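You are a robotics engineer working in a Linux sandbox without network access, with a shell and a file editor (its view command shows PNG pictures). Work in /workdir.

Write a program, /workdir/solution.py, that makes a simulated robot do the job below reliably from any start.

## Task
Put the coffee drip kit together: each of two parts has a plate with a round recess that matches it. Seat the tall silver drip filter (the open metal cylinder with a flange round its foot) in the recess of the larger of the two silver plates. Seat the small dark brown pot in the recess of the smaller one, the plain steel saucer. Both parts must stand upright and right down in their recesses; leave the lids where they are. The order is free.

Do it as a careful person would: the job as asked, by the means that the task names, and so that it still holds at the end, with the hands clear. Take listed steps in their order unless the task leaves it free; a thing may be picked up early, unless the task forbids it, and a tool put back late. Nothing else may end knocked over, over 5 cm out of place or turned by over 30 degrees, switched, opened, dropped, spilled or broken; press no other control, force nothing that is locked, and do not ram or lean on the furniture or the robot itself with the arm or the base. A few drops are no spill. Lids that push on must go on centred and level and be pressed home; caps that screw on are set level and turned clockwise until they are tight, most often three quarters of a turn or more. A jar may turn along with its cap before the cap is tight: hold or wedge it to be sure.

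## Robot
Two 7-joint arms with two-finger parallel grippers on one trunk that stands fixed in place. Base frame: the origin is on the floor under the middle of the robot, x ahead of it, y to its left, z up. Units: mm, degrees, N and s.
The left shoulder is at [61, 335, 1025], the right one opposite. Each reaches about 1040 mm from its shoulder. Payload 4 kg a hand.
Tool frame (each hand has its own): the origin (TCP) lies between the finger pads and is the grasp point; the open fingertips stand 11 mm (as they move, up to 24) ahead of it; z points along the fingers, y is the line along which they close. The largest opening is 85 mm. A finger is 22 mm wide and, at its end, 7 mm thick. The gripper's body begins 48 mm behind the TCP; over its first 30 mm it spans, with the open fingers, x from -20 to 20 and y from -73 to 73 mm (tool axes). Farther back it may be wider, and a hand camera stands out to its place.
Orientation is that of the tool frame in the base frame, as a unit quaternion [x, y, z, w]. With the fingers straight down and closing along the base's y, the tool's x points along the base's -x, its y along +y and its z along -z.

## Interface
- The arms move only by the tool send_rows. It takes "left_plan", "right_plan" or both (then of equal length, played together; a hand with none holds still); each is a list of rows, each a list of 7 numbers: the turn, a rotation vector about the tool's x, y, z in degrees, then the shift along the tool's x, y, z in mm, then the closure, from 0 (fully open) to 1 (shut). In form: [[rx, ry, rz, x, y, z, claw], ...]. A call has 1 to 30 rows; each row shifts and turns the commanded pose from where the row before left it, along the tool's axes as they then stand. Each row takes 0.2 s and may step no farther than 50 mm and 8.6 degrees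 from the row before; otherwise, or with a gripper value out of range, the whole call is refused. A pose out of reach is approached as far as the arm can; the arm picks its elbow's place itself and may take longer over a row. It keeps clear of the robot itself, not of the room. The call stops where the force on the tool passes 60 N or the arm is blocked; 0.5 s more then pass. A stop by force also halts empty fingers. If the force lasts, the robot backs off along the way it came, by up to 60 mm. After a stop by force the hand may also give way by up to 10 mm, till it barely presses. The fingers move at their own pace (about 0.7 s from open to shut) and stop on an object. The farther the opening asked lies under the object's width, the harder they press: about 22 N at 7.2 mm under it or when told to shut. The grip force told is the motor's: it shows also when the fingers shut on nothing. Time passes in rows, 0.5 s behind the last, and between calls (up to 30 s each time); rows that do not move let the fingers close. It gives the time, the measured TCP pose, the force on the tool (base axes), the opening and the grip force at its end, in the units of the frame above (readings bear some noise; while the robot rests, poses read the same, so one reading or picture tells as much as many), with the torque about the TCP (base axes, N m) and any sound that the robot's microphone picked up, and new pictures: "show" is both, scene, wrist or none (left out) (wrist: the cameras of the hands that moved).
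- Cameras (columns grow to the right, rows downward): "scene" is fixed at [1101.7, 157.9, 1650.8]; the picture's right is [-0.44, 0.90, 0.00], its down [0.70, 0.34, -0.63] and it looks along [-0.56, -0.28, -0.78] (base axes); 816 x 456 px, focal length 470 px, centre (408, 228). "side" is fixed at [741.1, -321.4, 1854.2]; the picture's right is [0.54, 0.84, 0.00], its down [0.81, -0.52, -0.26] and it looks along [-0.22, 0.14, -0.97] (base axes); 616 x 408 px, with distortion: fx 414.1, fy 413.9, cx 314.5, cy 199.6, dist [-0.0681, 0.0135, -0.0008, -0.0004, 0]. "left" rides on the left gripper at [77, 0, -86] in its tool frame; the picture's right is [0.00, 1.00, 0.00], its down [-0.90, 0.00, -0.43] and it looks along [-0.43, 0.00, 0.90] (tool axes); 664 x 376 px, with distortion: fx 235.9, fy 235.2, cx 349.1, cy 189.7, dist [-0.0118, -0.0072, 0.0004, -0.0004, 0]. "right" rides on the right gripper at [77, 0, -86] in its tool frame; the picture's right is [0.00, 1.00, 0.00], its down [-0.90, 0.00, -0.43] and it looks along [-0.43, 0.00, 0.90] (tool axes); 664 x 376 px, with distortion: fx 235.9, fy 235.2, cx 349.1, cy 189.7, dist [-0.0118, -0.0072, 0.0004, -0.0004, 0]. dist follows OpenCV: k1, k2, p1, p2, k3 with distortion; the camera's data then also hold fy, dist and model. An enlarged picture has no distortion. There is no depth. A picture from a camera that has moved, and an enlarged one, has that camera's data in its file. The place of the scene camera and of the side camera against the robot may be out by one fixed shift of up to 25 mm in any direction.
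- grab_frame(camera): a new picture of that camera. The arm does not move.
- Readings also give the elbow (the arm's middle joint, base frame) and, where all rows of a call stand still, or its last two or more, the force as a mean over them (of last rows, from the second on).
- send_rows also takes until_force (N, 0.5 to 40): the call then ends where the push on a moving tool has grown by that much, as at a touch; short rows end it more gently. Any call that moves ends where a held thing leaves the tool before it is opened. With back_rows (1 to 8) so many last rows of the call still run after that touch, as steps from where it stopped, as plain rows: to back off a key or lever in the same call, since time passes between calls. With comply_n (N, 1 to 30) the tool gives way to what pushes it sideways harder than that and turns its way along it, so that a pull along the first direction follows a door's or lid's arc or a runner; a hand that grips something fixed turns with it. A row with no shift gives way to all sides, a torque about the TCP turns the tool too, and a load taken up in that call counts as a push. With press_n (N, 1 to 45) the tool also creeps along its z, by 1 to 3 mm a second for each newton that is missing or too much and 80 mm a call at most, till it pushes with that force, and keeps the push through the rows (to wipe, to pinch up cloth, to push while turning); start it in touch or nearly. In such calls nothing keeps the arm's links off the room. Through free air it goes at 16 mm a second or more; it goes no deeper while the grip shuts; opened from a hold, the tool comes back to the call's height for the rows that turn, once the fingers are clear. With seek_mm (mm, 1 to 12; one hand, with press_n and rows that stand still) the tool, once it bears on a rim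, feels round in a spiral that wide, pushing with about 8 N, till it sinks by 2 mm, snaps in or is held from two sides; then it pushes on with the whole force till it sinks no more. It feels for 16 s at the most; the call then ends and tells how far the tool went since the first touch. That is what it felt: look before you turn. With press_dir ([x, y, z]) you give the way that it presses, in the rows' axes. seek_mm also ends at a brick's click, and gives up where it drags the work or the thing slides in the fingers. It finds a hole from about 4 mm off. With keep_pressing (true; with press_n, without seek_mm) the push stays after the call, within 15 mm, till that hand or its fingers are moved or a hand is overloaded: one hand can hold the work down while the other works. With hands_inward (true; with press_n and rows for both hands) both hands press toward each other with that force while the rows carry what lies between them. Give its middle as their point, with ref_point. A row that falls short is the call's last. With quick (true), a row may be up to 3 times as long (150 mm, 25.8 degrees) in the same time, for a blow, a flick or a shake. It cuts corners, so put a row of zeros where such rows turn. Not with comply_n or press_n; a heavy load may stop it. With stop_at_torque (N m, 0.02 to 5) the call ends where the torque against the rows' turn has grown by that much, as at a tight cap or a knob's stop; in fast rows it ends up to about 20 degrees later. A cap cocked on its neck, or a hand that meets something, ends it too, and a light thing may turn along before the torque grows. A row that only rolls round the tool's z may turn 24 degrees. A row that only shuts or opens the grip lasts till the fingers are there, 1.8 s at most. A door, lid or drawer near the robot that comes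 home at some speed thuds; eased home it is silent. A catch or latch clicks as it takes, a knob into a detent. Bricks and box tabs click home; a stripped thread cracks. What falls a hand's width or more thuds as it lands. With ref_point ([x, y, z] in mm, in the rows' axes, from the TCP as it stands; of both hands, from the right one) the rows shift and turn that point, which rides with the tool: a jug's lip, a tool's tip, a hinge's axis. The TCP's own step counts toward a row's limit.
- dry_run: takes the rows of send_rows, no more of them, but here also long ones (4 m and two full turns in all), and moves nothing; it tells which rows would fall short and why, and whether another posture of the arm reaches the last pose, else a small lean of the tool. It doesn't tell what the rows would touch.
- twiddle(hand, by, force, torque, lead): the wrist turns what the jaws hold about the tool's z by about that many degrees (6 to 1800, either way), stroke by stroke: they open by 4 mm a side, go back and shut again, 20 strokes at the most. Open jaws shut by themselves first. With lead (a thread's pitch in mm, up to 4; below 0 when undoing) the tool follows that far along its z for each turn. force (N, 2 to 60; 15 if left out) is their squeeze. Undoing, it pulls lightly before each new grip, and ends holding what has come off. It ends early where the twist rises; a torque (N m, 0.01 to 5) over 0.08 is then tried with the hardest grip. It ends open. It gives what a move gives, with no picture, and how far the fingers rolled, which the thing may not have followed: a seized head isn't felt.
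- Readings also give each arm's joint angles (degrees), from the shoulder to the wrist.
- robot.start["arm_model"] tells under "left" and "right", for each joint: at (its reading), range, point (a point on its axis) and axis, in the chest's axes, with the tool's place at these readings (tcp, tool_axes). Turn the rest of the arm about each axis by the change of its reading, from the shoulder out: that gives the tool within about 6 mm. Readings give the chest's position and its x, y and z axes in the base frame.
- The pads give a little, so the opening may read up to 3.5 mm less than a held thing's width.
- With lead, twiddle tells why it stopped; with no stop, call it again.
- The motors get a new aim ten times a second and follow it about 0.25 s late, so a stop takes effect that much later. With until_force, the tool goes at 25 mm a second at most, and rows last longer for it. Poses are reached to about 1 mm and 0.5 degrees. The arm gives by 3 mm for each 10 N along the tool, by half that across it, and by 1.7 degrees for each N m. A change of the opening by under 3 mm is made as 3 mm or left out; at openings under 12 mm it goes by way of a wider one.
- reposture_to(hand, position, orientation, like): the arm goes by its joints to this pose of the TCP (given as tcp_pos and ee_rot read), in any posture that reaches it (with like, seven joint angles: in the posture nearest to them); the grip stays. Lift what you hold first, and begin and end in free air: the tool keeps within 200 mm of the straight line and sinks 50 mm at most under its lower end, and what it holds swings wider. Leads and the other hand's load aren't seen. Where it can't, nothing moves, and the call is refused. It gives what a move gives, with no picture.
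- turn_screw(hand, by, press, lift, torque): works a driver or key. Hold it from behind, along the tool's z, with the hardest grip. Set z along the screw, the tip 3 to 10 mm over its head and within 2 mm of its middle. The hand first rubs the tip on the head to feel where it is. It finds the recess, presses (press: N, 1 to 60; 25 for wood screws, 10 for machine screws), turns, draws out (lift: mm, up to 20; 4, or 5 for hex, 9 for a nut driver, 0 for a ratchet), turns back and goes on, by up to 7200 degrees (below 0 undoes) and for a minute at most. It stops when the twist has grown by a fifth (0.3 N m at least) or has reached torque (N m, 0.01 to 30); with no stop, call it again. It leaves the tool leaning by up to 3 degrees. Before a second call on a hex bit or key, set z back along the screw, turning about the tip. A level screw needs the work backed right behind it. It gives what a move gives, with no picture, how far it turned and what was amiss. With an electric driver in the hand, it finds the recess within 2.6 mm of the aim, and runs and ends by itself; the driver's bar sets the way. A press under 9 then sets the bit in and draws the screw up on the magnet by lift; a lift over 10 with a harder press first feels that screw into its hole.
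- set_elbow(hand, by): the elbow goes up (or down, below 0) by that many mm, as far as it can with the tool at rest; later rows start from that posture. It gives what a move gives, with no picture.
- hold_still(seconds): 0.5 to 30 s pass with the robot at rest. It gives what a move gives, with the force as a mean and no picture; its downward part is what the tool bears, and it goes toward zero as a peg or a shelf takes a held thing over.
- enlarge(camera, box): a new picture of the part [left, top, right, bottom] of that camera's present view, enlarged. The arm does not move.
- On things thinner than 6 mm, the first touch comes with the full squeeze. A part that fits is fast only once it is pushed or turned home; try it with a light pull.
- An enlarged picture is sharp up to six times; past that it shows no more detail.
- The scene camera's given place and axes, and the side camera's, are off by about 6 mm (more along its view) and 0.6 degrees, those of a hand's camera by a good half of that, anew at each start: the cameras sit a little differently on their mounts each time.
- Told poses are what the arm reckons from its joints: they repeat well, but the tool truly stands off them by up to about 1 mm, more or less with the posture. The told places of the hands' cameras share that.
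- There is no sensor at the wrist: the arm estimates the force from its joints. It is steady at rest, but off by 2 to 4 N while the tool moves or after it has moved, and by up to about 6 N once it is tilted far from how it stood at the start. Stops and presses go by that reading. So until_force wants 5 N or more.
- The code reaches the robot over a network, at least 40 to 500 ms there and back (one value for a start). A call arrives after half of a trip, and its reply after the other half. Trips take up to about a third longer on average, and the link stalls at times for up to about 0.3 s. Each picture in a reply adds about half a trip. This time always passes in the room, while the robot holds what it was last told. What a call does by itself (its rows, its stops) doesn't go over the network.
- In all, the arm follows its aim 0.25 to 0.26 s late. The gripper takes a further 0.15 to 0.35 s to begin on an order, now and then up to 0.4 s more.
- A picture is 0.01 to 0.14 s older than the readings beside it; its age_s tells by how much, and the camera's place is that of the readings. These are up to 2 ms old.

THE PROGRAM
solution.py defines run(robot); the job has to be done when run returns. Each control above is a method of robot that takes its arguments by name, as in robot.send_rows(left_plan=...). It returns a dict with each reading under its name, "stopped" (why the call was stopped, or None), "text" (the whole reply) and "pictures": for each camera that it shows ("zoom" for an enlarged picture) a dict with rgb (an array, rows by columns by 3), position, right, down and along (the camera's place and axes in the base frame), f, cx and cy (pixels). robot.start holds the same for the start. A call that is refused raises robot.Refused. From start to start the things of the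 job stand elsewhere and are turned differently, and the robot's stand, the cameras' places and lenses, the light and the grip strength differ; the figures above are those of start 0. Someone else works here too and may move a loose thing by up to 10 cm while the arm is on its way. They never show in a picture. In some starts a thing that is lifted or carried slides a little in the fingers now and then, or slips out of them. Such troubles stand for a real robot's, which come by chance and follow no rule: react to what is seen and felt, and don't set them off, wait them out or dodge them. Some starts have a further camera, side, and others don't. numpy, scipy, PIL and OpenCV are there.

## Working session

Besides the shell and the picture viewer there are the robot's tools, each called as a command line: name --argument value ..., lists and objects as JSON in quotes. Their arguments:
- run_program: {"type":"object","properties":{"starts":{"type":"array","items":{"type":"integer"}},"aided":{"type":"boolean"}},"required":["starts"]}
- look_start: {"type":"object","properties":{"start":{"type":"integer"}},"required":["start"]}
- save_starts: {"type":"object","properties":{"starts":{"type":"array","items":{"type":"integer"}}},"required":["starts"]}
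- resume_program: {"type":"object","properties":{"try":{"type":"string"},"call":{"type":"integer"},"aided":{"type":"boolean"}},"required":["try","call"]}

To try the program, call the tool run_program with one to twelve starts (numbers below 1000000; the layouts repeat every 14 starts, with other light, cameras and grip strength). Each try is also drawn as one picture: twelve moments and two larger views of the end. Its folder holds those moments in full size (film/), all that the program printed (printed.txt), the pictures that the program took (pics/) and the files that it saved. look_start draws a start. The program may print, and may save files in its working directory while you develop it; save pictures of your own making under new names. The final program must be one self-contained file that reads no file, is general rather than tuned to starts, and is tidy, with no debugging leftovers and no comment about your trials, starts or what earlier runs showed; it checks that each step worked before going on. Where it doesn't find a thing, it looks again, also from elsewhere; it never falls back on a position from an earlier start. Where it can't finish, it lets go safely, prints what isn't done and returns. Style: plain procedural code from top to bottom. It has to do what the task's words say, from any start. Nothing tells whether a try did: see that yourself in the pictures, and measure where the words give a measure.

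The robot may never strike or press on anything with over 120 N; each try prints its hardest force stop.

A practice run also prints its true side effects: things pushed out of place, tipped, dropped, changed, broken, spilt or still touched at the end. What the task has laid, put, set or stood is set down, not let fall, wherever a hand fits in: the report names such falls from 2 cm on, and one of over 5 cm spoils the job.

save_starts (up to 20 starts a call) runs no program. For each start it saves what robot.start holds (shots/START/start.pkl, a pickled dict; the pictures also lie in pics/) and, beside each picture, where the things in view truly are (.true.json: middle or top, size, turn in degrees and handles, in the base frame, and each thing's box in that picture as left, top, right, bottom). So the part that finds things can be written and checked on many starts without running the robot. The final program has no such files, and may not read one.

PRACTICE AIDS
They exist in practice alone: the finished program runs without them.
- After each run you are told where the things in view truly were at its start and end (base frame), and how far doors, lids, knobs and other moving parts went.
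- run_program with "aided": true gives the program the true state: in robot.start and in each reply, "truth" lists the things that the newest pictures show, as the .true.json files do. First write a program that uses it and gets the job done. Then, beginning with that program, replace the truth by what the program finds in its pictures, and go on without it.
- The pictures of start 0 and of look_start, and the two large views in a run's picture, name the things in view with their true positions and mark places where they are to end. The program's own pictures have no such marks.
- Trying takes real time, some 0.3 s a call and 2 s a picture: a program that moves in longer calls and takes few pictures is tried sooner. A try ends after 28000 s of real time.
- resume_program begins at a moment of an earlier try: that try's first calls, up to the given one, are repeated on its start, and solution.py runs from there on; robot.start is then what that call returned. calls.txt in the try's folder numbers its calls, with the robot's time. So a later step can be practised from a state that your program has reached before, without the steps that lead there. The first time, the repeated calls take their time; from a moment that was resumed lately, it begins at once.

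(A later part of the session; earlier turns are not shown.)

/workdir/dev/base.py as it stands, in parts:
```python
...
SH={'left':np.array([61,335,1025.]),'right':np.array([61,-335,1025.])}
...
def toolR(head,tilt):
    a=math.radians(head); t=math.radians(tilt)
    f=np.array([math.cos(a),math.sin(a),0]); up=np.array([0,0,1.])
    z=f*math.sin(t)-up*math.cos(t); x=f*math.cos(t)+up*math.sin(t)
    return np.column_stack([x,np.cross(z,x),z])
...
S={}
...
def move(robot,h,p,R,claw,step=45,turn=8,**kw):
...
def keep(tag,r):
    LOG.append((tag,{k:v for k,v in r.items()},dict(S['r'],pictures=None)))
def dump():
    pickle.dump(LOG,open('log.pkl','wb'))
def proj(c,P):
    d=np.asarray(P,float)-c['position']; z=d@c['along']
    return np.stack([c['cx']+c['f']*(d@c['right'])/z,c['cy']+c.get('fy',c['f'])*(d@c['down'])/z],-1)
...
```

View /workdir/pics/a.png

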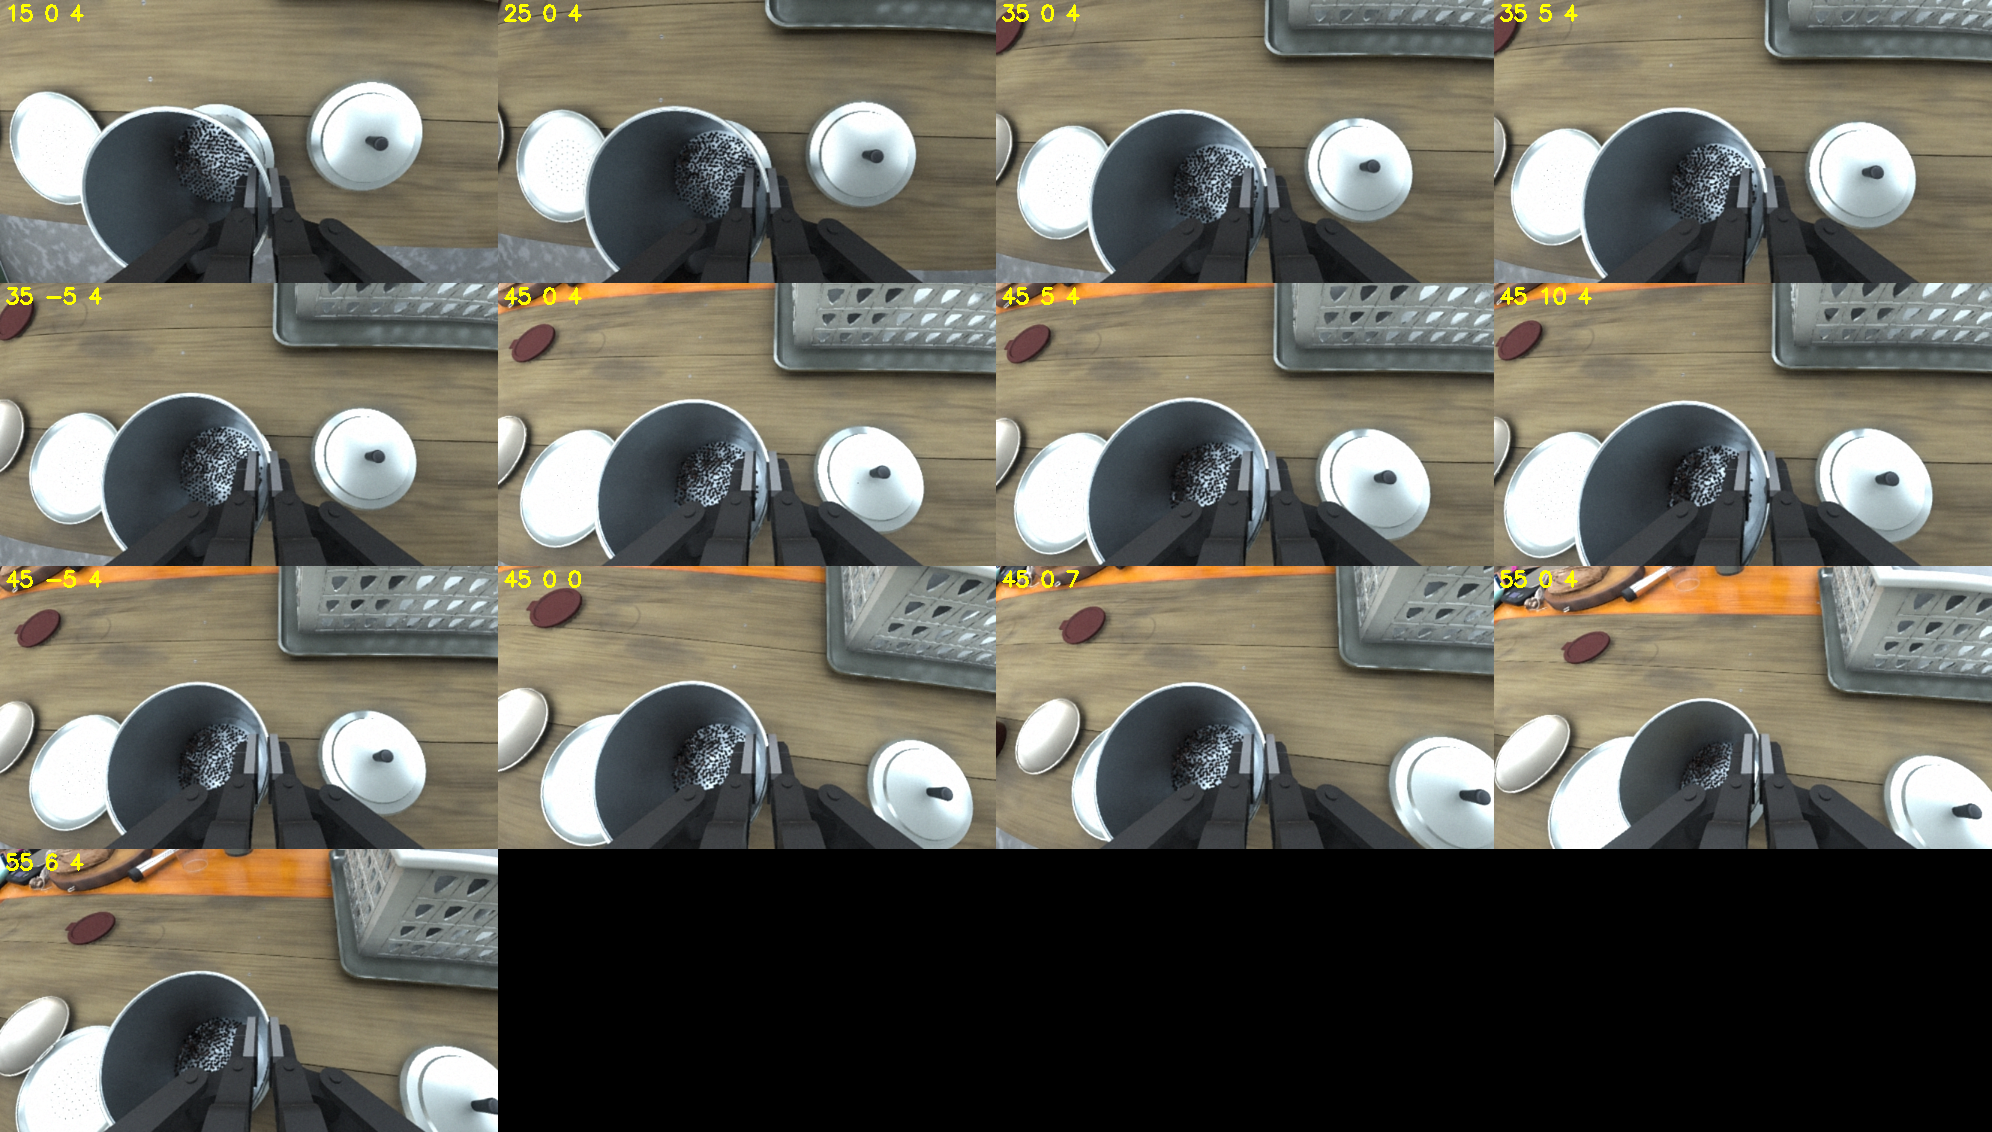

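```bash
cd /workdir; cat > dev/ex5.py <<'EOF'
def truth(r,n):
    for t in r.get('truth',[]):
        if t['name']==n:
            t=dict(t); c=np.array(t['centre'])
            if 'pot' in n:
                a=math.radians(t['yaw']); c=c+15*np.array([math.cos(a),math.sin(a),0])
            t['centre']=c
            return t
def qmove(*a,**k):
    import io,contextlib
    with contextlib.redirect_stdout(io.StringIO()): return move(*a,**k)
def run(robot):
    S['r']=robot.start
    up=np.array([0,0,1.])
    for h,n,Rr,H,taper,side,cases in (('right','coffee drip filter',47.5,88,2,1,((10,5),(10,10),(20,8),(20,13),(30,8),(30,13),(40,8),(40,12),(40,16),(50,10),(50,14))),
                                ('left','small brown pot',38.7,52,4,1,((10,5),(20,5),(20,10),(30,5),(30,10),(40,5),(40,10),(50,5),(50,10)))):
      t0=truth(robot.start,n); first=True
      for tilt,deep in cases:
        c=np.array(t0['centre']); c[2]=760+H
        d=c-SH[h]; head=math.degrees(math.atan2(d[1],d[0]))
        f=toolR(head,90)[:,2]; right=np.cross(f,up); t=math.radians(tilt)
        R=Rot.from_rotvec(f*math.radians(taper)*side).as_matrix()@toolR(head,tilt)
        back=11+deep/math.cos(t)
        mid=(24*math.sin(t)-back*math.sin(t))/2
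        p=c+side*right*(Rr-3.5)-mid*f-up*(deep+11*(math.cos(t)-math.sin(t)))
        if first:
            S['r']=robot.reposture_to(hand=h,position=[float(v) for v in p+[0,0,120]],orientation=[float(v) for v in Rot.from_matrix(R).as_quat()],like=[10,30,0,90,0,20,0]); first=False
        r=qmove(robot,h,p+[0,0,55],R,0.65)
        r=qmove(robot,h,p,R,0.65,step=15)
        S['r']=r=robot.send_rows(**{h+'_plan':[[0,0,0,0,0,0,1.0]]*3},show='wrist')
        def rep(tag,r,dz):
            t=truth(r,n); e=np.array(t['centre'])-np.array(t0['centre'])-[0,0,dz]
            print('   ',tag,'fwd %.1f right %.1f up %.1f'%(e@f,e@right,e[2]),'yaw',t['yaw']-t0['yaw'],'tilt',t['tilt'],t['foot_top_z'],'w',r[h+'_grip_width'],r[h+'_grasp_force'],r[h+'_contact_force'])
        print(n,'tilt',tilt,'deep',deep,'mid %.1f'%mid,r[h+'_joint angles'])
        rep('shut',r,0)
        r=qmove(robot,h,p+[0,0,20],R,1,step=7,show='wrist'); rep('lift',r,20); keep('%d %d %.0f'%(tilt,deep,taper),r)
        r=qmove(robot,h,p+[0,80*(1 if h=='right' else -1),20],R,1,step=20)
        robot.hold_still(seconds=5)
        r=qmove(robot,h,p+[0,0,20],R,1,step=20,show='wrist'); rep('back',r,20)
        r=qmove(robot,h,p+[0,0,-4],R,1,step=3,until_force=6)
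        S['r']=r=robot.send_rows(**{h+'_plan':[[0,0,0,0,0,0,.65]]*3})
        r=qmove(robot,h,p+[0,0,60],R,.65,step=25,show='wrist'); rep('down',r,0)
        t0=truth(r,n)
      qmove(robot,h,SH[h]+[550,0,50],toolR(0,20),0)
    dump()
EOF
cat dev/base.py dev/ex5.py > solution.py
```

```text
(no output)
```

run_program --starts '[6]' --aided true

```text
start 6: the program ran to its end; ended at 437 s after 204 calls; force stops 0; side effects: none; picture: runs/006_start6/film.png
truly, at the start (base frame, mm): coffee drip filter middle [705.0, -242.0, 804.0], turned -170.0 degrees; phin plate top [788.0, -68.0, 764.0], turned -85.0 degrees; small brown pot middle [756.0, 299.0, 786.0], turned 34.0 degrees; tin saucer top [694.0, 139.0, 764.0], turned 127.0 degrees; steel saucer middle [694.0, 139.0, 765.0], turned 127.0 degrees
truly, at the end (base frame, mm): coffee drip filter middle [731.0, -213.0, 804.0], turned 163.0 degrees; phin plate top [788.0, -68.0, 764.0], turned -85.0 degrees; small brown pot middle [786.0, 310.0, 786.0], turned -7.0 degrees; tin saucer top [694.0, 139.0, 764.0], turned 127.0 degrees; filter lid middle [789.0, -419.0, 778.0], turned -85.0 degrees; steel saucer middle [694.0, 139.0, 765.0], turned 127.0 degrees; tall glass middle [740.0, -674.0, 835.0], turned -85.0 degrees; filter plate middle [788.0, -68.0, 765.0], turned -85.0 degrees
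truly, parts that move: tare button slides from 0 (shut) to 1 (open) mm: -0 at the start, -0 to -0 on the way, -0 at the end
   back fwd 2.3 right -0.3 up 0.0 yaw -3.0 tilt 0 [780.0, 832.0] w 7.8 28.8 [-2.0, -0.6, 0.0]
    down fwd 2.3 right -0.3 up 0.0 yaw -3.0 tilt 0 [760.0, 812.0] w 30.0 0.1 [-1.4, 0.3, -0.4]
small brown pot tilt 30 deep 10 mid 0.4 [10.3, 53.0, 6.8, 79.7, 2.7, 18.1, -7.1]
    shut fwd 2.1 right -1.6 up 0.0 yaw -2.0 tilt 1 [760.0, 813.0] w 9.2 29.0 [-2.0, -1.1, -0.1]
    lift fwd 2.2 right 0.4 up 0.0 yaw -2.0 tilt 1 [779.0, 833.0] w 9.2 28.4 [0.0, -0.1, -1.9]
    back fwd 2.3 right 1.7 up 1.0 yaw -3.0 tilt 0 [780.0, 833.0] w 9.2 29.1 [-1.5, -1.1, -1.0]
    down fwd 3.3 right 0.6 up 0.0 yaw -3.0 tilt 0 [760.0, 812.0] w 29.2 0.1 [0.6, -0.2, -0.4]
small brown pot tilt 40 deep 5 mid 2.1 [13.4, 51.5, 10.7, 90.2, 2.5, -0.7, -8.6]
    shut fwd 4.2 right -1.1 up 1.0 yaw -4.0 tilt 2 [758.0, 815.0] w 9.2 28.4 [0.2, 0.1, 2.4]
    lift fwd 2.3 right -0.1 up 0.0 yaw -4.0 tilt 2 [777.0, 834.0] w 9.2 28.6 [-1.9, -0.2, -2.5]
    back fwd 4.2 right -1.1 up 1.0 yaw -4.0 tilt 2 [779.0, 835.0] w 9.2 28.5 [-1.3, 0.4, -0.8]
    down fwd 3.3 right -0.8 up 0.0 yaw -5.0 tilt 0 [760.0, 812.0] w 30.3 0.1 [-2.0, 0.4, -1.1]
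small brown pot tilt 40 deep 10 mid -0.0 [12.8, 52.4, 10.1, 89.1, 1.9, -0.3, -8.2]
    shut fwd 1.1 right 2.2 up 0.0 yaw -1.0 tilt 0 [760.0, 813.0] w 11.8 29.0 [-1.1, 1.0, 1.3]
    lift fwd 2.1 right 2.2 up 0.0 yaw -1.0 tilt 0 [779.0, 833.0] w 11.8 28.4 [-0.8, -0.1, -1.6]
    back fwd 2.1 right 2.2 up 0.0 yaw -1.0 tilt 1 [779.0, 833.0] w 11.8 28.6 [-2.4, -0.4, 0.0]
    down fwd 2.1 right 1.2 up 0.0 yaw -1.0 tilt 0 [760.0, 812.0] w 30.0 0.1 [-1.1, 0.3, -0.1]
small brown pot tilt 50 deep 5 mid 2.0 [15.0, 52.9, 12.7, 97.6, -0.1, -19.2, -8.0]
    shut fwd 5.2 right -0.6 up 1.0 yaw -6.0 tilt 2 [759.0, 815.0] w 9.2 29.1 [-2.2, -0.8, 3.7]
    lift fwd 4.2 right 0.4 up -3.0 yaw -6.0 tilt 2 [774.0, 832.0] w 9.2 28.8 [-0.6, 0.7, -2.2]
    back fwd 5.2 right 0.4 up -1.0 yaw -6.0 tilt 3 [776.0, 833.0] w 9.2 28.7 [-2.4, -1.4, -1.4]
    down fwd 5.2 right -0.1 up 0.0 yaw -8.0 tilt 0 [760.0, 812.0] w 30.0 0.1 [-0.8, 1.9, -0.4]
small brown pot tilt 50 deep 10 mid -1.0 [14.1, 53.8, 11.8, 95.8, -0.5, -18.7, -6.8]
    shut fwd 7.0 right 0.6 up 2.0 yaw -7.0 tilt 5 [756.0, 819.0] w 9.6 28.8 [-1.2, -0.3, 4.3]
    lift fwd 4.9 right -0.3 up -8.0 yaw -7.0 tilt 5 [767.0, 829.0] w 9.6 29.0 [-1.3, 0.6, -0.4]
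    back fwd 6.0 right 1.6 up -3.0 yaw -7.0 tilt 5 [772.0, 834.0] w 9.6 28.7 [-0.3, 0.6, -1.7]
    down fwd 6.9 right 1.1 up 0.0 yaw -9.0 tilt 0 [760.0, 812.0] w 29.6 0.0 [-1.0, -0.5, -1.0]
```

```bash
cd /workdir; cat runs/006_start6/printed.txt | cut -c1-150
```

```text
coffee drip filter tilt 10 deep 5 mid 0.7 [0.3, 50.7, -4.3, 68.3, 0.6, 51.4, 4.7]
    shut fwd 1.6 right -3.8 up 0.0 yaw -2.0 tilt 0 [760.0, 848.0] w 4.1 25.2 [-0.6, 0.6, -1.2]
    lift fwd 2.6 right -3.7 up -1.0 yaw -2.0 tilt 0 [778.0, 867.0] w 4.1 26.0 [-0.1, 0.2, -3.5]
    back fwd 1.6 right -3.8 up 0.0 yaw -2.0 tilt 0 [779.0, 868.0] w 4.1 25.7 [-1.2, 0.0, -2.5]
    down fwd 1.4 right -2.8 up 0.0 yaw -2.0 tilt 0 [760.0, 848.0] w 30.0 0.0 [-0.2, 0.2, -0.9]
coffee drip filter tilt 10 deep 10 mid 0.2 [0.4, 51.4, -4.5, 68.2, 0.5, 50.8, 5.2]
    shut fwd 2.7 right -4.7 up 0.0 yaw -3.0 tilt 0 [760.0, 848.0] w 4.8 27.0 [-1.4, 0.4, -0.5]
    lift fwd 1.6 right -3.8 up 0.0 yaw -3.0 tilt 0 [779.0, 868.0] w 4.8 26.5 [-1.9, 0.9, -3.0]
    back fwd 2.6 right -3.7 up -1.0 yaw -3.0 tilt 0 [779.0, 867.0] w 4.8 26.3 [-0.6, 1.2, -2.7]
    down fwd 2.6 right -3.7 up 0.0 yaw -3.0 tilt 0 [760.0, 848.0] w 30.0 0.0 [-0.7, -0.1, -2.3]
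coffee drip filter tilt 20 deep 8 mid 0.8 [-0.6, 46.2, -5.5, 81.7, -0.2, 32.4, 6.2]
    shut fwd 2.6 right -3.6 up 0.0 yaw -2.0 tilt 0 [760.0, 849.0] w 5.9 27.5 [-1.2, 1.4, -1.4]
    lift fwd 2.4 right -2.7 up 0.0 yaw -2.0 tilt 0 [779.0, 868.0] w 5.9 28.0 [-0.6, 1.8, -4.0]
    back fwd 2.4 right -2.7 up 1.0 yaw -2.0 tilt 0 [780.0, 869.0] w 5.9 27.9 [-0.2, 0.7, -2.8]
    down fwd 2.4 right -2.7 up 0.0 yaw -2.0 tilt 0 [760.0, 848.0] w 30.0 0.1 [-1.0, 1.7, -1.9]
coffee drip filter tilt 20 deep 13 mid -0.1 [-0.5, 47.1, -5.5, 80.8, -0.3, 32.7, 6.4]
    shut fwd 1.3 right -1.8 up 0.0 yaw -1.0 tilt 0 [760.0, 848.0] w 6.7 29.0 [-0.6, 0.7, -0.3]
    lift fwd 1.5 right -2.8 up -1.0 yaw 0.0 tilt 1 [778.0, 868.0] w 6.7 28.4 [-0.4, 0.9, -1.7]
    back fwd 0.6 right -4.0 up -1.0 yaw 0.0 tilt 0 [778.0, 867.0] w 6.7 28.7 [-0.8, 1.4, -4.2]
    down fwd 2.6 right -3.6 up 0.0 yaw -1.0 tilt 0 [760.0, 848.0] w 30.0 0.1 [-0.4, 2.1, -2.4]
coffee drip filter tilt 30 deep 8 mid 0.9 [-2.1, 43.9, -7.5, 92.2, -1.2, 14.6, 7.6]
    shut fwd 2.6 right -3.6 up 0.0 yaw 357.0 tilt 0 [760.0, 849.0] w 7.0 29.0 [0.1, 1.8, -1.7]
    lift fwd 0.5 right -3.0 up -1.0 yaw 357.0 tilt 0 [779.0, 867.0] w 7.0 28.5 [0.2, 1.0, -3.1]
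    back fwd 1.5 right -2.8 up 0.0 yaw 357.0 tilt 1 [779.0, 868.0] w 7.0 28.5 [-0.2, 1.2, -4.6]
    down fwd 2.5 right -2.6 up 0.0 yaw 357.0 tilt 0 [760.0, 848.0] w 29.6 0.0 [0.9, 1.2, -3.3]
coffee drip filter tilt 30 deep 13 mid -0.5 [-1.3, 44.7, -7.0, 91.6, -0.9, 14.4, 7.1]
    shut fwd -0.5 right -3.1 up 0.0 yaw 0.0 tilt 0 [760.0, 848.0] w 8.5 28.3 [-0.9, 1.1, -1.2]
    lift fwd -0.7 right -2.1 up 0.0 yaw 1.0 tilt 1 [779.0, 869.0] w 8.5 28.7 [-0.6, 0.6, -3.8]
    back fwd -0.5 right -3.1 up -1.0 yaw 0.0 tilt 0 [779.0, 868.0] w 8.5 29.1 [-0.3, 1.1, -2.6]
    down fwd 0.5 right -3.0 up 0.0 yaw 0.0 tilt 0 [760.0, 848.0] w 29.2 0.0 [-1.5, 0.1, -2.5]
coffee drip filter tilt 40 deep 8 mid 0.8 [-4.2, 43.6, -10.5, 101.6, -1.0, -4.0, 9.0]
    shut fwd 1.5 right -2.8 up 1.0 yaw -2.0 tilt 1 [760.0, 849.0] w 8.5 28.9 [-0.7, 2.2, -1.0]
    lift fwd 1.3 right -1.8 up -1.0 yaw -2.0 tilt 1 [778.0, 869.0] w 8.1 29.1 [-0.8, 2.3, -3.7]
    back fwd 0.9 right -4.9 up 0.0 yaw -3.0 tilt 1 [779.0, 869.0] w 8.1 28.6 [-0.8, 1.9, -4.9]
    down fwd 1.5 right -2.8 up 0.0 yaw -3.0 tilt 0 [760.0, 848.0] w 30.0 0.1 [-0.2, 2.5, -4.3]
coffee drip filter tilt 40 deep 12 mid -0.9 [-4.4, 44.4, -11.0, 101.1, 0.2, -4.1, 8.7]
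    shut fwd -0.8 right -1.2 up 1.0 yaw 2.0 tilt 1 [760.0, 849.0] w 10.4 28.8 [-1.8, 1.9, -2.7]
    lift fwd 0.2 right -1.0 up 0.0 yaw 2.0 tilt 1 [779.0, 869.0] w 10.4 28.6 [-0.2, 1.4, -2.9]
    back fwd 0.3 right -2.0 up 0.0 yaw 2.0 tilt 1 [779.0, 870.0] w 10.4 29.2 [-1.2, 1.9, -4.4]
    down fwd 1.2 right -0.8 up 0.0 yaw 1.0 tilt 0 [760.0, 848.0] w 29.6 0.1 [-0.5, 2.0, -4.7]
coffee drip filter tilt 40 deep 16 mid -2.5 [-3.9, 45.0, -10.6, 100.6, 0.2, -4.3, 8.1]
    shut fwd -1.0 right -0.2 up 1.0 yaw 2.0 tilt 1 [760.0, 849.0] w 12.6 28.8 [0.0, 1.8, -2.1]
    lift fwd 7.2 right -0.7 up -1.0 yaw -3.0 tilt 9 [769.0, 877.0] w 8.5 28.9 [-0.4, 1.3, -4.9]
    back fwd 7.4 right -1.7 up 0.0 yaw -3.0 tilt 9 [770.0, 878.0] w 8.5 29.0 [-0.6, 2.6, -4.1]
    down fwd 9.4 right -1.4 up 0.0 yaw -5.0 tilt 0 [760.0, 848.0] w 29.6 0.1 [-0.5, 1.9, -4.0]
coffee drip filter tilt 50 deep 10 mid -1.0 [-6.4, 46.5, -13.3, 107.1, 2.3, -21.9, 8.5]
    shut fwd 3.1 right -0.5 up 1.0 yaw -3.0 tilt 1 [760.0, 850.0] w 9.6 28.7 [-0.1, -0.5, -0.7]
    lift fwd 4.5 right -2.2 up -6.0 yaw -5.0 tilt 2 [773.0, 864.0] w 8.9 28.6 [-0.6, 0.8, -5.8]
    back fwd 4.3 right -1.3 up -2.0 yaw -4.0 tilt 1 [777.0, 868.0] w 8.9 29.0 [-0.2, 1.1, -5.1]
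    down fwd 4.3 right -1.3 up 0.0 yaw -6.0 tilt 0 [760.0, 848.0] w 30.0 0.0 [-1.6, 1.0, -4.5]
coffee drip filter tilt 50 deep 14 mid -3.4 [-5.5, 47.2, -12.6, 105.5, 2.3, -20.6, 7.9]
    shut fwd 1.0 right 0.2 up 0.0 yaw -2.0 tilt 0 [760.0, 849.0] w 10.7 28.5 [-0.7, 1.3, 0.8]
    lift fwd 2.1 right -0.6 up -5.0 yaw -2.0 tilt 1 [774.0, 865.0] w 10.4 29.2 [-1.7, 0.9, -4.7]
    back fwd 1.2 right -0.8 up -3.0 yaw -2.0 tilt 1 [775.0, 866.0] w 10.4 28.8 [-1.4, 2.0, -5.7]
    down fwd 2.0 right 0.4 up 0.0 yaw -3.0 tilt 0 [760.0, 848.0] w 29.6 0.1 [-0.9, 1.5, -4.1]
small brown pot tilt 10 deep 5 mid 0.7 [8.5, 61.0, 4.9, 52.7, 0.5, 56.8, -4.1]
    shut fwd 2.3 right -2.4 up 0.0 yaw -3.0 tilt 1 [760.0, 813.0] w 5.5 27.6 [-1.2, 0.2, 0.3]
    lift fwd 3.4 right -1.5 up 1.0 yaw -3.0 tilt 1 [780.0, 834.0] w 5.5 27.2 [-0.3, 0.8, -1.0]
    back fwd 1.4 right 0.6 up 1.0 yaw -3.0 tilt 1 [780.0, 834.0] w 5.5 27.1 [-0.8, -0.8, -2.2]
    down fwd 2.3 right -2.4 up 0.0 yaw -3.0 tilt 0 [760.0, 812.0] w 30.0 0.1 [-0.4, 0.3, -0.5]
small brown pot tilt 20 deep 5 mid 1.3 [9.2, 54.9, 5.4, 69.4, 1.6, 35.9, -5.5]
    shut fwd 3.5 right -1.2 up 0.0 yaw -4.0 tilt 1 [760.0, 813.0] w 6.7 28.8 [1.0, 0.3, 0.2]
    lift fwd 3.5 right -0.2 up 1.0 yaw -4.0 tilt 1 [780.0, 834.0] w 6.7 28.8 [-0.7, 0.2, -1.0]
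    back fwd 3.5 right 0.8 up 0.0 yaw -4.0 tilt 0 [780.0, 833.0] w 6.7 28.5 [0.0, -1.2, -1.4]
    down fwd 3.5 right -1.2 up 0.0 yaw -4.0 tilt 0 [760.0, 812.0] w 30.0 0.0 [-1.3, -0.1, -0.6]
small brown pot tilt 20 deep 10 mid 0.4 [9.3, 56.1, 5.5, 67.3, 1.8, 37.3, -5.6]
    shut fwd 3.5 right -0.9 up 0.0 yaw -5.0 tilt 1 [759.0, 813.0] w 6.7 28.9 [-1.2, 0.5, 0.6]
    lift fwd 2.5 right 0.1 up 0.0 yaw -5.0 tilt 1 [779.0, 833.0] w 6.7 29.3 [-0.9, -0.2, -1.8]
    back fwd 3.5 right 0.1 up 0.0 yaw -5.0 tilt 1 [779.0, 833.0] w 6.7 29.0 [-1.5, -0.9, -2.3]
    down fwd 3.5 right 0.1 up 0.0 yaw -5.0 tilt 0 [760.0, 812.0] w 30.0 0.0 [-1.5, -0.4, -1.1]
small brown pot tilt 30 deep 5 mid 1.8 [10.8, 52.1, 7.2, 80.7, 2.8, 17.8, -7.5]
    shut fwd 2.2 right -1.3 up 0.0 yaw -3.0 tilt 0 [760.0, 813.0] w 8.1 29.3 [-0.1, 0.9, 1.5]
    lift fwd 3.3 right -0.4 up 0.0 yaw -3.0 tilt 0 [780.0, 833.0] w 8.1 28.5 [-1.3, 0.1, -1.1]
    back fwd 2.3 right -0.3 up 0.0 yaw -3.0 tilt 0 [780.0, 832.0] w 7.8 28.8 [-2.0, -0.6, 0.0]
    down fwd 2.3 right -0.3 up 0.0 yaw -3.0 tilt 0 [760.0, 812.0] w 30.0 0.1 [-1.4, 0.3, -0.4]
small brown pot tilt 30 deep 10 mid 0.4 [10.3, 53.0, 6.8, 79.7, 2.7, 18.1, -7.1]
    shut fwd 2.1 right -1.6 up 0.0 yaw -2.0 tilt 1 [760.0, 813.0] w 9.2 29.0 [-2.0, -1.1, -0.1]
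    lift fwd 2.2 right 0.4 up 0.0 yaw -2.0 tilt 1 [779.0, 833.0] w 9.2 28.4 [0.0, -0.1, -1.9]
    back fwd 2.3 right 1.7 up 1.0 yaw -3.0 tilt 0 [780.0, 833.0] w 9.2 29.1 [-1.5, -1.1, -1.0]
    down fwd 3.3 right 0.6 up 0.0 yaw -3.0 tilt 0 [760.0, 812.0] w 29.2 0.1 [0.6, -0.2, -0.4]
small brown pot tilt 40 deep 5 mid 2.1 [13.4, 51.5, 10.7, 90.2, 2.5, -0.7, -8.6]
    shut fwd 4.2 right -1.1 up 1.0 yaw -4.0 tilt 2 [758.0, 815.0] w 9.2 28.4 [0.2, 0.1, 2.4]
    lift fwd 2.3 right -0.1 up 0.0 yaw -4.0 tilt 2 [777.0, 834.0] w 9.2 28.6 [-1.9, -0.2, -2.5]
    back fwd 4.2 right -1.1 up 1.0 yaw -4.0 tilt 2 [779.0, 835.0] w 9.2 28.5 [-1.3, 0.4, -0.8]
    down fwd 3.3 right -0.8 up 0.0 yaw -5.0 tilt 0 [760.0, 812.0] w 30.3 0.1 [-2.0, 0.4, -1.1]
small brown pot tilt 40 deep 10 mid -0.0 [12.8, 52.4, 10.1, 89.1, 1.9, -0.3, -8.2]
    shut fwd 1.1 right 2.2 up 0.0 yaw -1.0 tilt 0 [760.0, 813.0] w 11.8 29.0 [-1.1, 1.0, 1.3]
    lift fwd 2.1 right 2.2 up 0.0 yaw -1.0 tilt 0 [779.0, 833.0] w 11.8 28.4 [-0.8, -0.1, -1.6]
    back fwd 2.1 right 2.2 up 0.0 yaw -1.0 tilt 1 [779.0, 833.0] w 11.8 28.6 [-2.4, -0.4, 0.0]
    down fwd 2.1 right 1.2 up 0.0 yaw -1.0 tilt 0 [760.0, 812.0] w 30.0 0.1 [-1.1, 0.3, -0.1]
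small brown pot tilt 50 deep 5 mid 2.0 [15.0, 52.9, 12.7, 97.6, -0.1, -19.2, -8.0]
    shut fwd 5.2 right -0.6 up 1.0 yaw -6.0 tilt 2 [759.0, 815.0] w 9.2 29.1 [-2.2, -0.8, 3.7]
    lift fwd 4.2 right 0.4 up -3.0 yaw -6.0 tilt 2 [774.0, 832.0] w 9.2 28.8 [-0.6, 0.7, -2.2]
    back fwd 5.2 right 0.4 up -1.0 yaw -6.0 tilt 3 [776.0, 833.0] w 9.2 28.7 [-2.4, -1.4, -1.4]
    down fwd 5.2 right -0.1 up 0.0 yaw -8.0 tilt 0 [760.0, 812.0] w 30.0 0.1 [-0.8, 1.9, -0.4]
small brown pot tilt 50 deep 10 mid -1.0 [14.1, 53.8, 11.8, 95.8, -0.5, -18.7, -6.8]
    shut fwd 7.0 right 0.6 up 2.0 yaw -7.0 tilt 5 [756.0, 819.0] w 9.6 28.8 [-1.2, -0.3, 4.3]
    lift fwd 4.9 right -0.3 up -8.0 yaw -7.0 tilt 5 [767.0, 829.0] w 9.6 29.0 [-1.3, 0.6, -0.4]
    back fwd 6.0 right 1.6 up -3.0 yaw -7.0 tilt 5 [772.0, 834.0] w 9.6 28.7 [-0.3, 0.6, -1.7]
    down fwd 6.9 right 1.1 up 0.0 yaw -9.0 tilt 0 [760.0, 812.0] w 29.6 0.0 [-1.0, -0.5, -1.0]
```

```bash
cd /workdir; cat > dev/fing.py <<'EOF'
import pickle,cv2,numpy as np
L=pickle.load(open('runs/004_start3/log.pkl','rb'))
ims=[]
for tag in ('after','pre','over'):
    t,r,s=[l for l in L if l[0]==tag][0]
    im=r['pictures']['left']['rgb'][...,::-1]
    im=(255*(im/255.)**0.6).astype(np.uint8)
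    im=cv2.resize(im[170:],None,fx=2.5,fy=2.5,interpolation=cv2.INTER_CUBIC)
    for u in np.arange(-1.4,1.4,0.1):
        x=int((349.1+235.9*u)*2.5); cv2.line(im,(x,0),(x,im.shape[0]),(0,255,255),1); cv2.putText(im,'%.1f'%u,(x+2,12),0,.45,(0,0,0),1)
    for v in np.arange(0,0.8,0.1):
        y=int((189.7+235.2*v-170)*2.5); cv2.line(im,(0,y),(im.shape[1],y),(0,255,255),1); cv2.putText(im,'%.1f'%v,(2,y-2),0,.45,(0,0,0),1)
    print(r['left_grip_width']); ims.append(im)
cv2.imwrite('pics/a.png',np.vstack(ims))
EOF
python3 dev/fing.py
```

```text
85.1
38.0
7.6
```

View /workdir/pics/a.png

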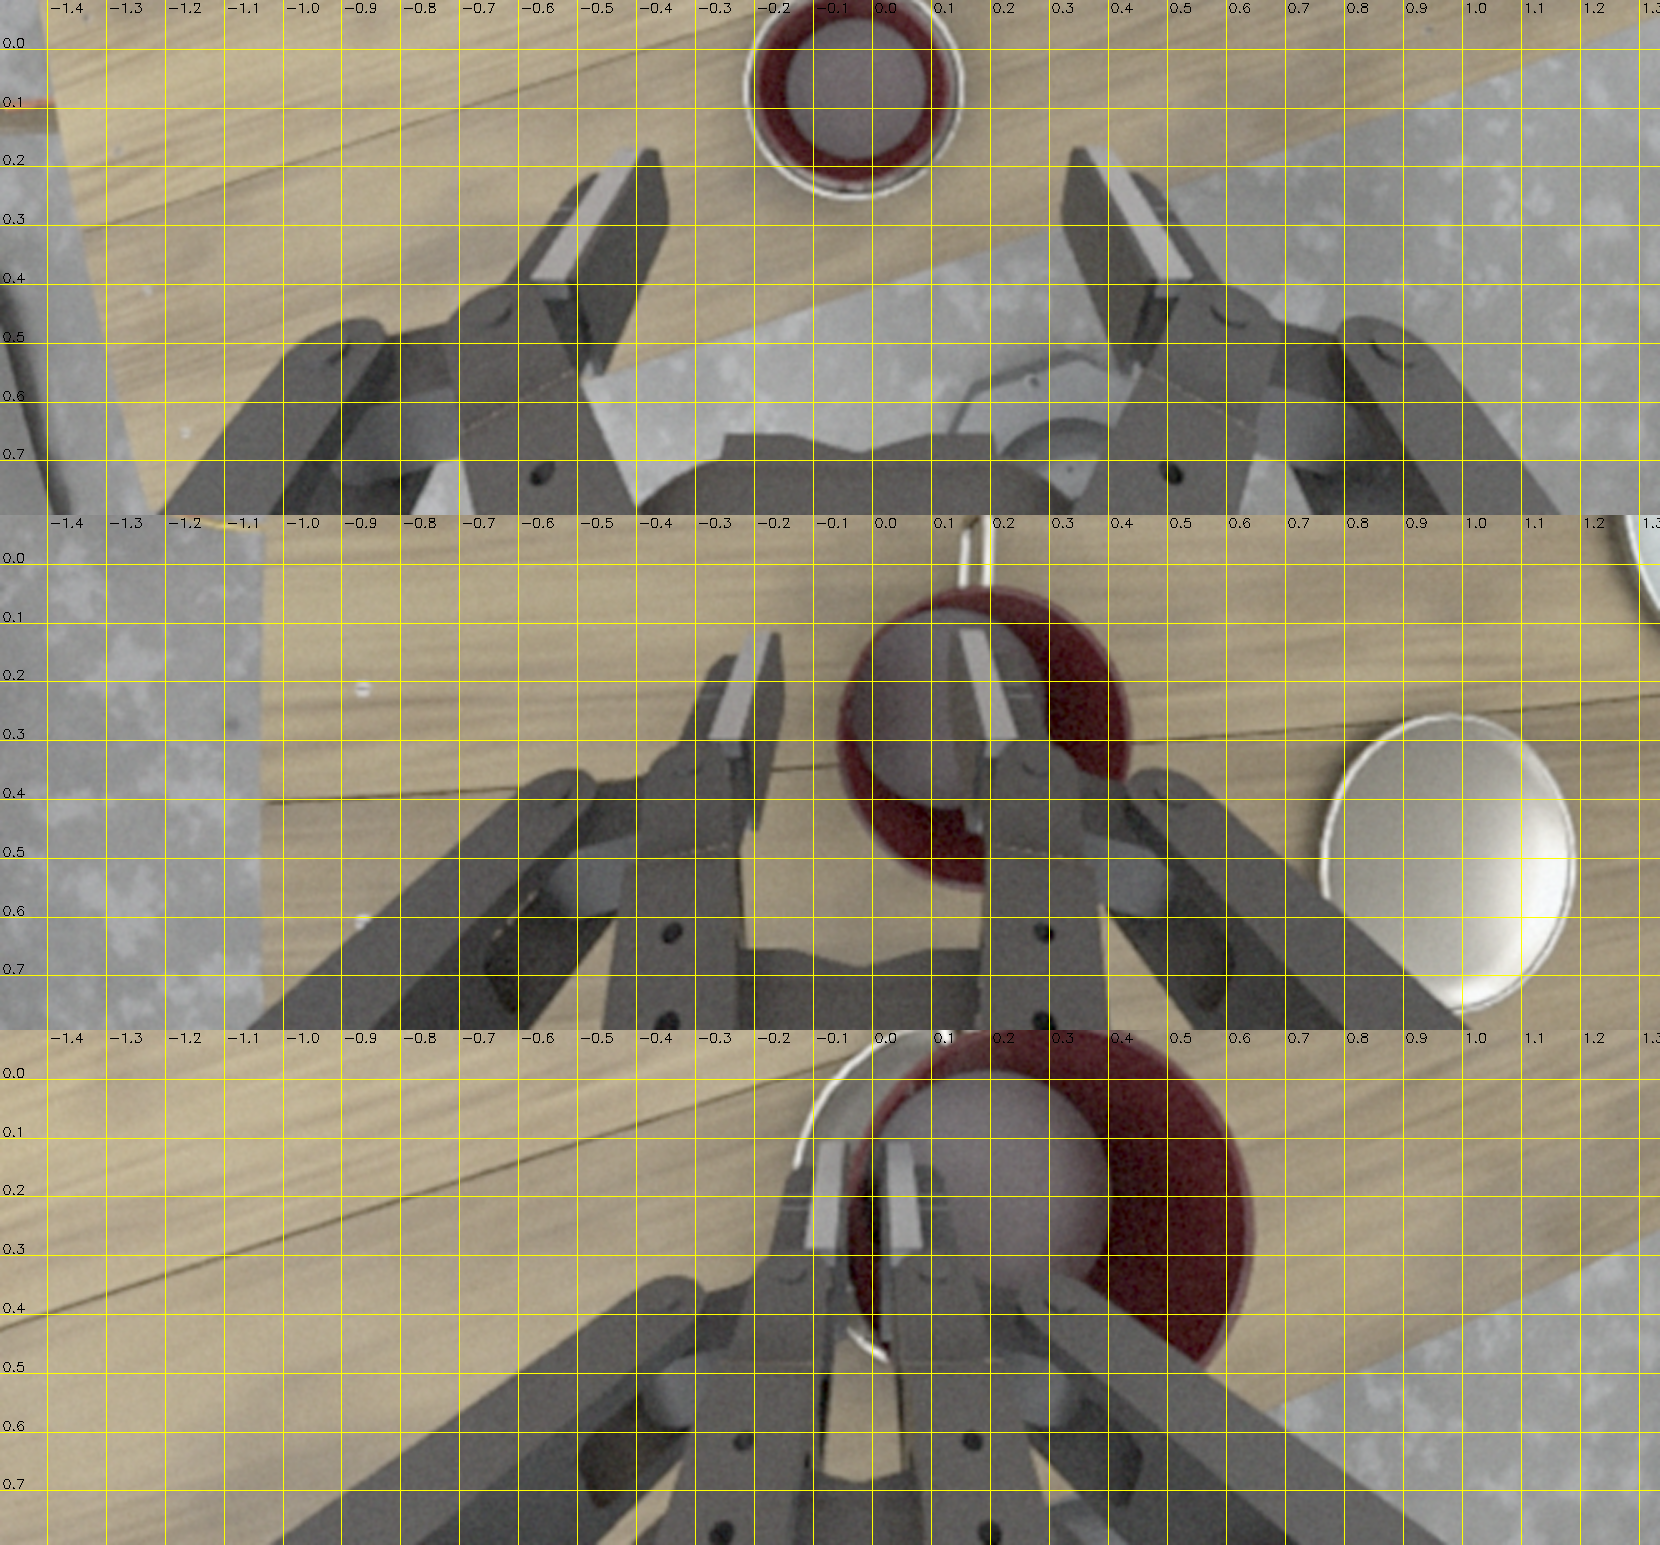

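```bash
cd /workdir; cat > dev/polar.py <<'EOF'
# polar unwraps of rims, for choosing edge features
import pickle,cv2,numpy as np,sys
sys.path.insert(0,'dev')
from base import proj
L=pickle.load(open('runs/003_start0/log.pkl','rb'))
TR={'small brown pot':((765-3.9,208-14.5,811),38.7),'tin saucer':((796,68,768),52.3),'coffee drip filter':((777,-292,847),47.6),'phin plate':((769,-84,768),66.3)}
out=[]
for n,(c,R) in TR.items():
    Z=[r['pictures']['zoom'] for t,r,s in L if t==n+' zoom']
    for z in (Z[0],Z[5]):
        th=np.linspace(0,2*np.pi,1400); rr=R+np.linspace(14,-14,169)
        P=np.array(c)+np.stack([rr[:,None]*np.cos(th),rr[:,None]*np.sin(th),0*rr[:,None]*th],-1)
        uv=proj(z,P).astype(np.float32)
        im=cv2.remap(z['rgb'][...,::-1],uv[...,0],uv[...,1],cv2.INTER_CUBIC)
        if 'pot' in n: im=(255*(im/255.)**0.6).astype(np.uint8)
        im[84,::8]=(0,255,0)
        out.append(im); out.append(im[:4]*0)
cv2.imwrite('pics/a.png',np.vstack(out))
EOF
python3 dev/polar.py
```

```text
(no output)
```

View /workdir/pics/a.png

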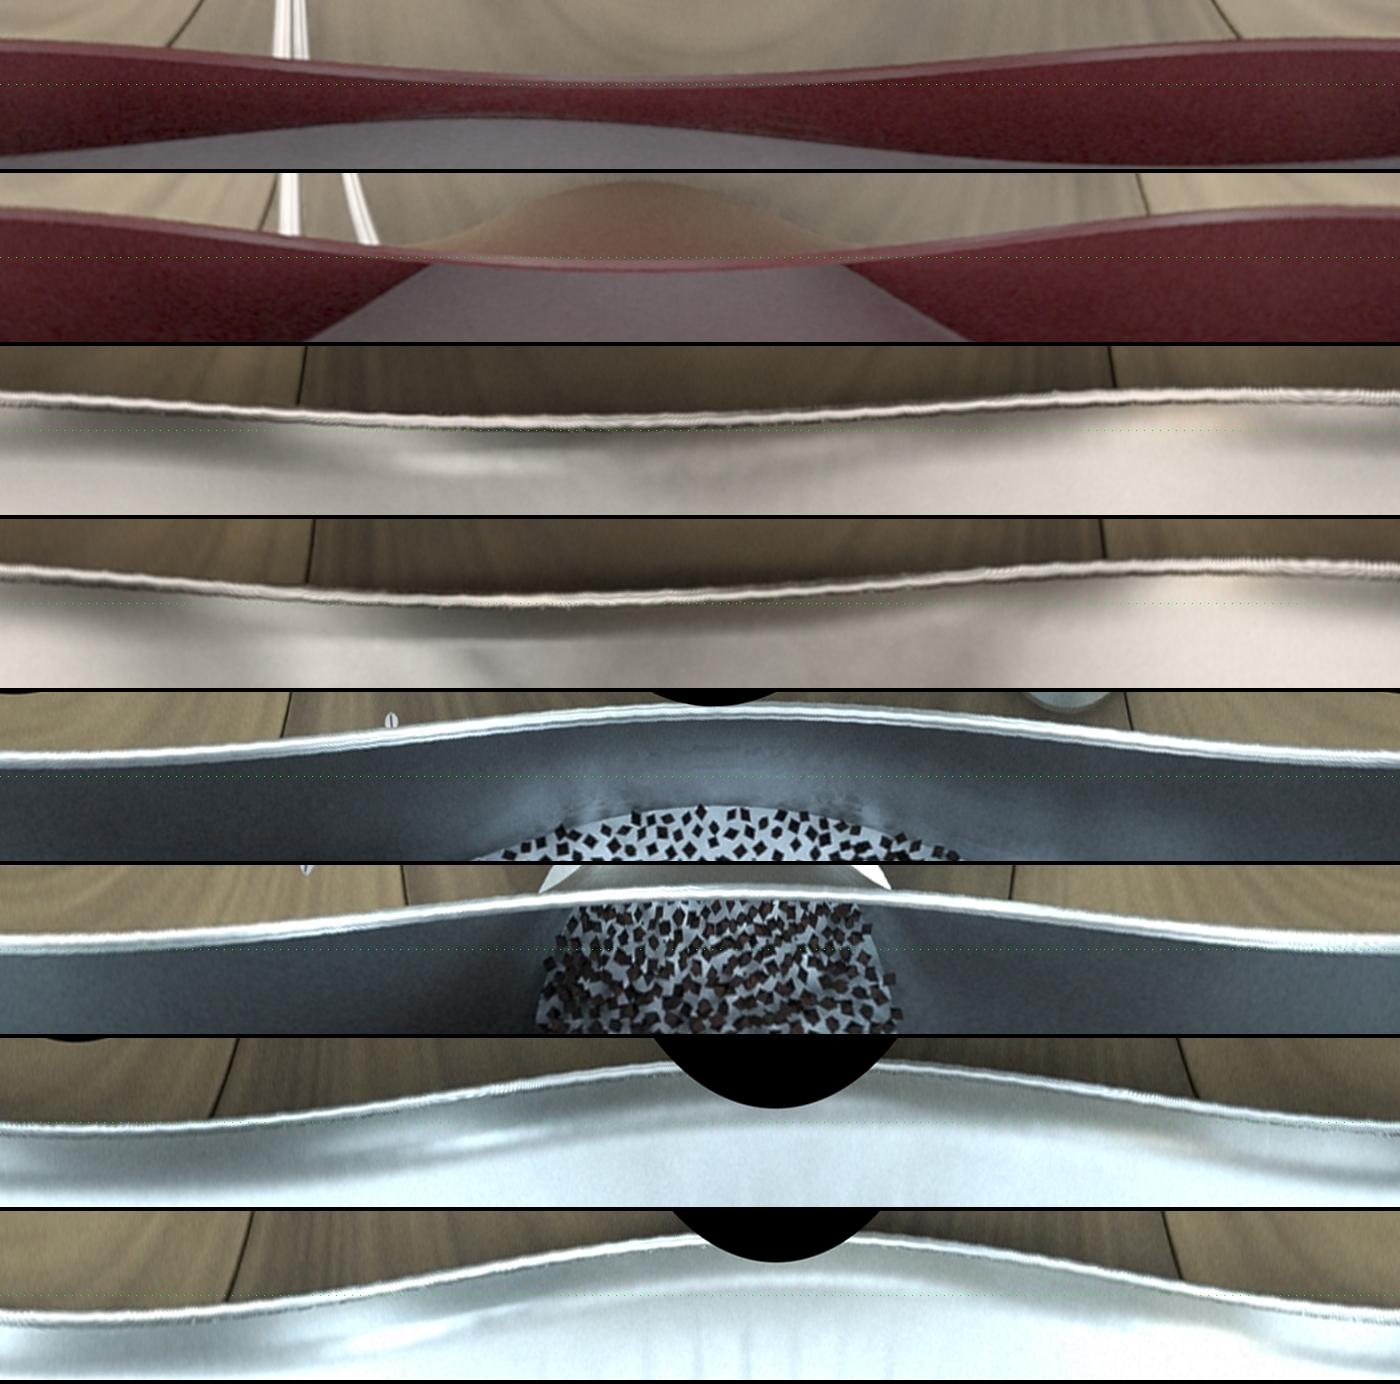

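```bash
cd /workdir; python3 -c "
import cv2,numpy as np
ims=[]
for s in range(8):
  for c in ('left','right'):
    im=cv2.imread(f'shots/{s}/pics/000_{c}.png')[200:376,150:550]
    im=cv2.resize(im,None,fx=1.25,fy=1.25,interpolation=cv2.INTER_CUBIC)
    cv2.putText(im,f'{s}{c}',(200,20),0,.7,(0,255,255),2); ims.append(im)
cv2.imwrite('pics/a.png',np.vstack([np.hstack(ims[i:i+4]) for i in range(0,16,4)]))
import pickle
for s in range(14):
    d=pickle.load(open(f'shots/{s}/start.pkl','rb'))
    from scipy.spatial.transform import Rotation as Rot
    o=[]
    for h in ('left','right'):
        p=d['pictures'][h]; R=Rot.from_quat(d[h+'_ee_rot']).as_matrix()
        o+=[np.round(R.T@(p['position']-d[h+'_tcp_pos']),1),np.round(R.T@p['along'],4),p['f'],p['cx'],p['cy']]
    print(*o)
"
```

```text
[ 77.3  -0.3 -86.7] [-0.4289  0.001   0.9034] 235.9 349.1 189.7 [ 77.    0.2 -85.8] [-4.284e-01  9.000e-04  9.036e-01] 235.9 349.1 189.7
[ 77.2   0.  -86.3] [-4.300e-01  1.000e-04  9.029e-01] 235.9 349.1 189.7 [ 77.2   0.3 -85.4] [-0.4304 -0.001   0.9026] 235.9 349.1 189.7
[ 77.1   0.3 -86.3] [-0.4313 -0.0025  0.9022] 235.9 349.1 189.7 [ 77.    0.2 -85.7] [-0.4316 -0.0012  0.9021] 235.9 349.1 189.7
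[ 77.3   0.1 -86.2] [-4.304e-01  6.000e-04  9.026e-01] 235.9 349.1 189.7 [ 76.8   0.8 -85.5] [-0.4299  0.001   0.903 ] 235.9 349.1 189.7
[ 77.1  -0.1 -86.3] [-4.301e-01 -4.000e-04  9.029e-01] 235.9 349.1 189.7 [ 78.    0.2 -85.3] [-4.298e-01 -2.000e-04  9.030e-01] 235.9 349.1 189.7
[ 77.2  -0.5 -86.1] [-0.4312  0.002   0.9022] 235.9 349.1 189.7 [ 76.8   0.4 -85.6] [-4.312e-01  5.000e-04  9.022e-01] 235.9 349.1 189.7
[ 77.5   0.1 -86.2] [-0.4299 -0.0018  0.9029] 235.9 349.1 189.7 [ 76.8   0.5 -85.6] [-0.4301 -0.0012  0.9027] 235.9 349.1 189.7
[ 77.2   0.1 -86.5] [-0.4309  0.001   0.9024] 235.9 349.1 189.7 [ 76.8   0.4 -85.6] [-0.4307  0.0012  0.9026] 235.9 349.1 189.7
[ 77.1  -0.1 -86.2] [-4.297e-01 -7.000e-04  9.030e-01] 235.9 349.1 189.7 [ 76.9   0.3 -85.8] [-4.295e-01  3.000e-04  9.031e-01] 235.9 349.1 189.7
[ 77.2  -0.2 -86.3] [-0.4292  0.0015  0.9032] 235.9 349.1 189.7 [ 76.7   0.5 -85.6] [-0.4297  0.0013  0.9029] 235.9 349.1 189.7
[ 77.3   0.  -86. ] [-4.310e-01 -3.000e-04  9.023e-01] 235.9 349.1 189.7 [ 76.7   0.3 -85.7] [-4.296e-01  3.000e-04  9.030e-01] 235.9 349.1 189.7
[ 77.3  -0.1 -86.1] [-4.300e-01  5.000e-04  9.029e-01] 235.9 349.1 189.7 [ 77.2   0.6 -85.6] [-4.300e-01 -7.000e-04  9.029e-01] 235.9 349.1 189.7
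[ 77.2   0.1 -85.9] [-4.300e-01  2.000e-04  9.028e-01] 235.9 349.1 189.7 [ 76.8   0.2 -85.6] [-4.294e-01  2.000e-04  9.031e-01] 235.9 349.1 189.7
[ 77.3  -0.3 -86.1] [-0.4308  0.0019  0.9025] 235.9 349.1 189.7 [ 76.8   0.3 -85.3] [-4.302e-01 -1.000e-04  9.028e-01] 235.9 349.1 189.7
```

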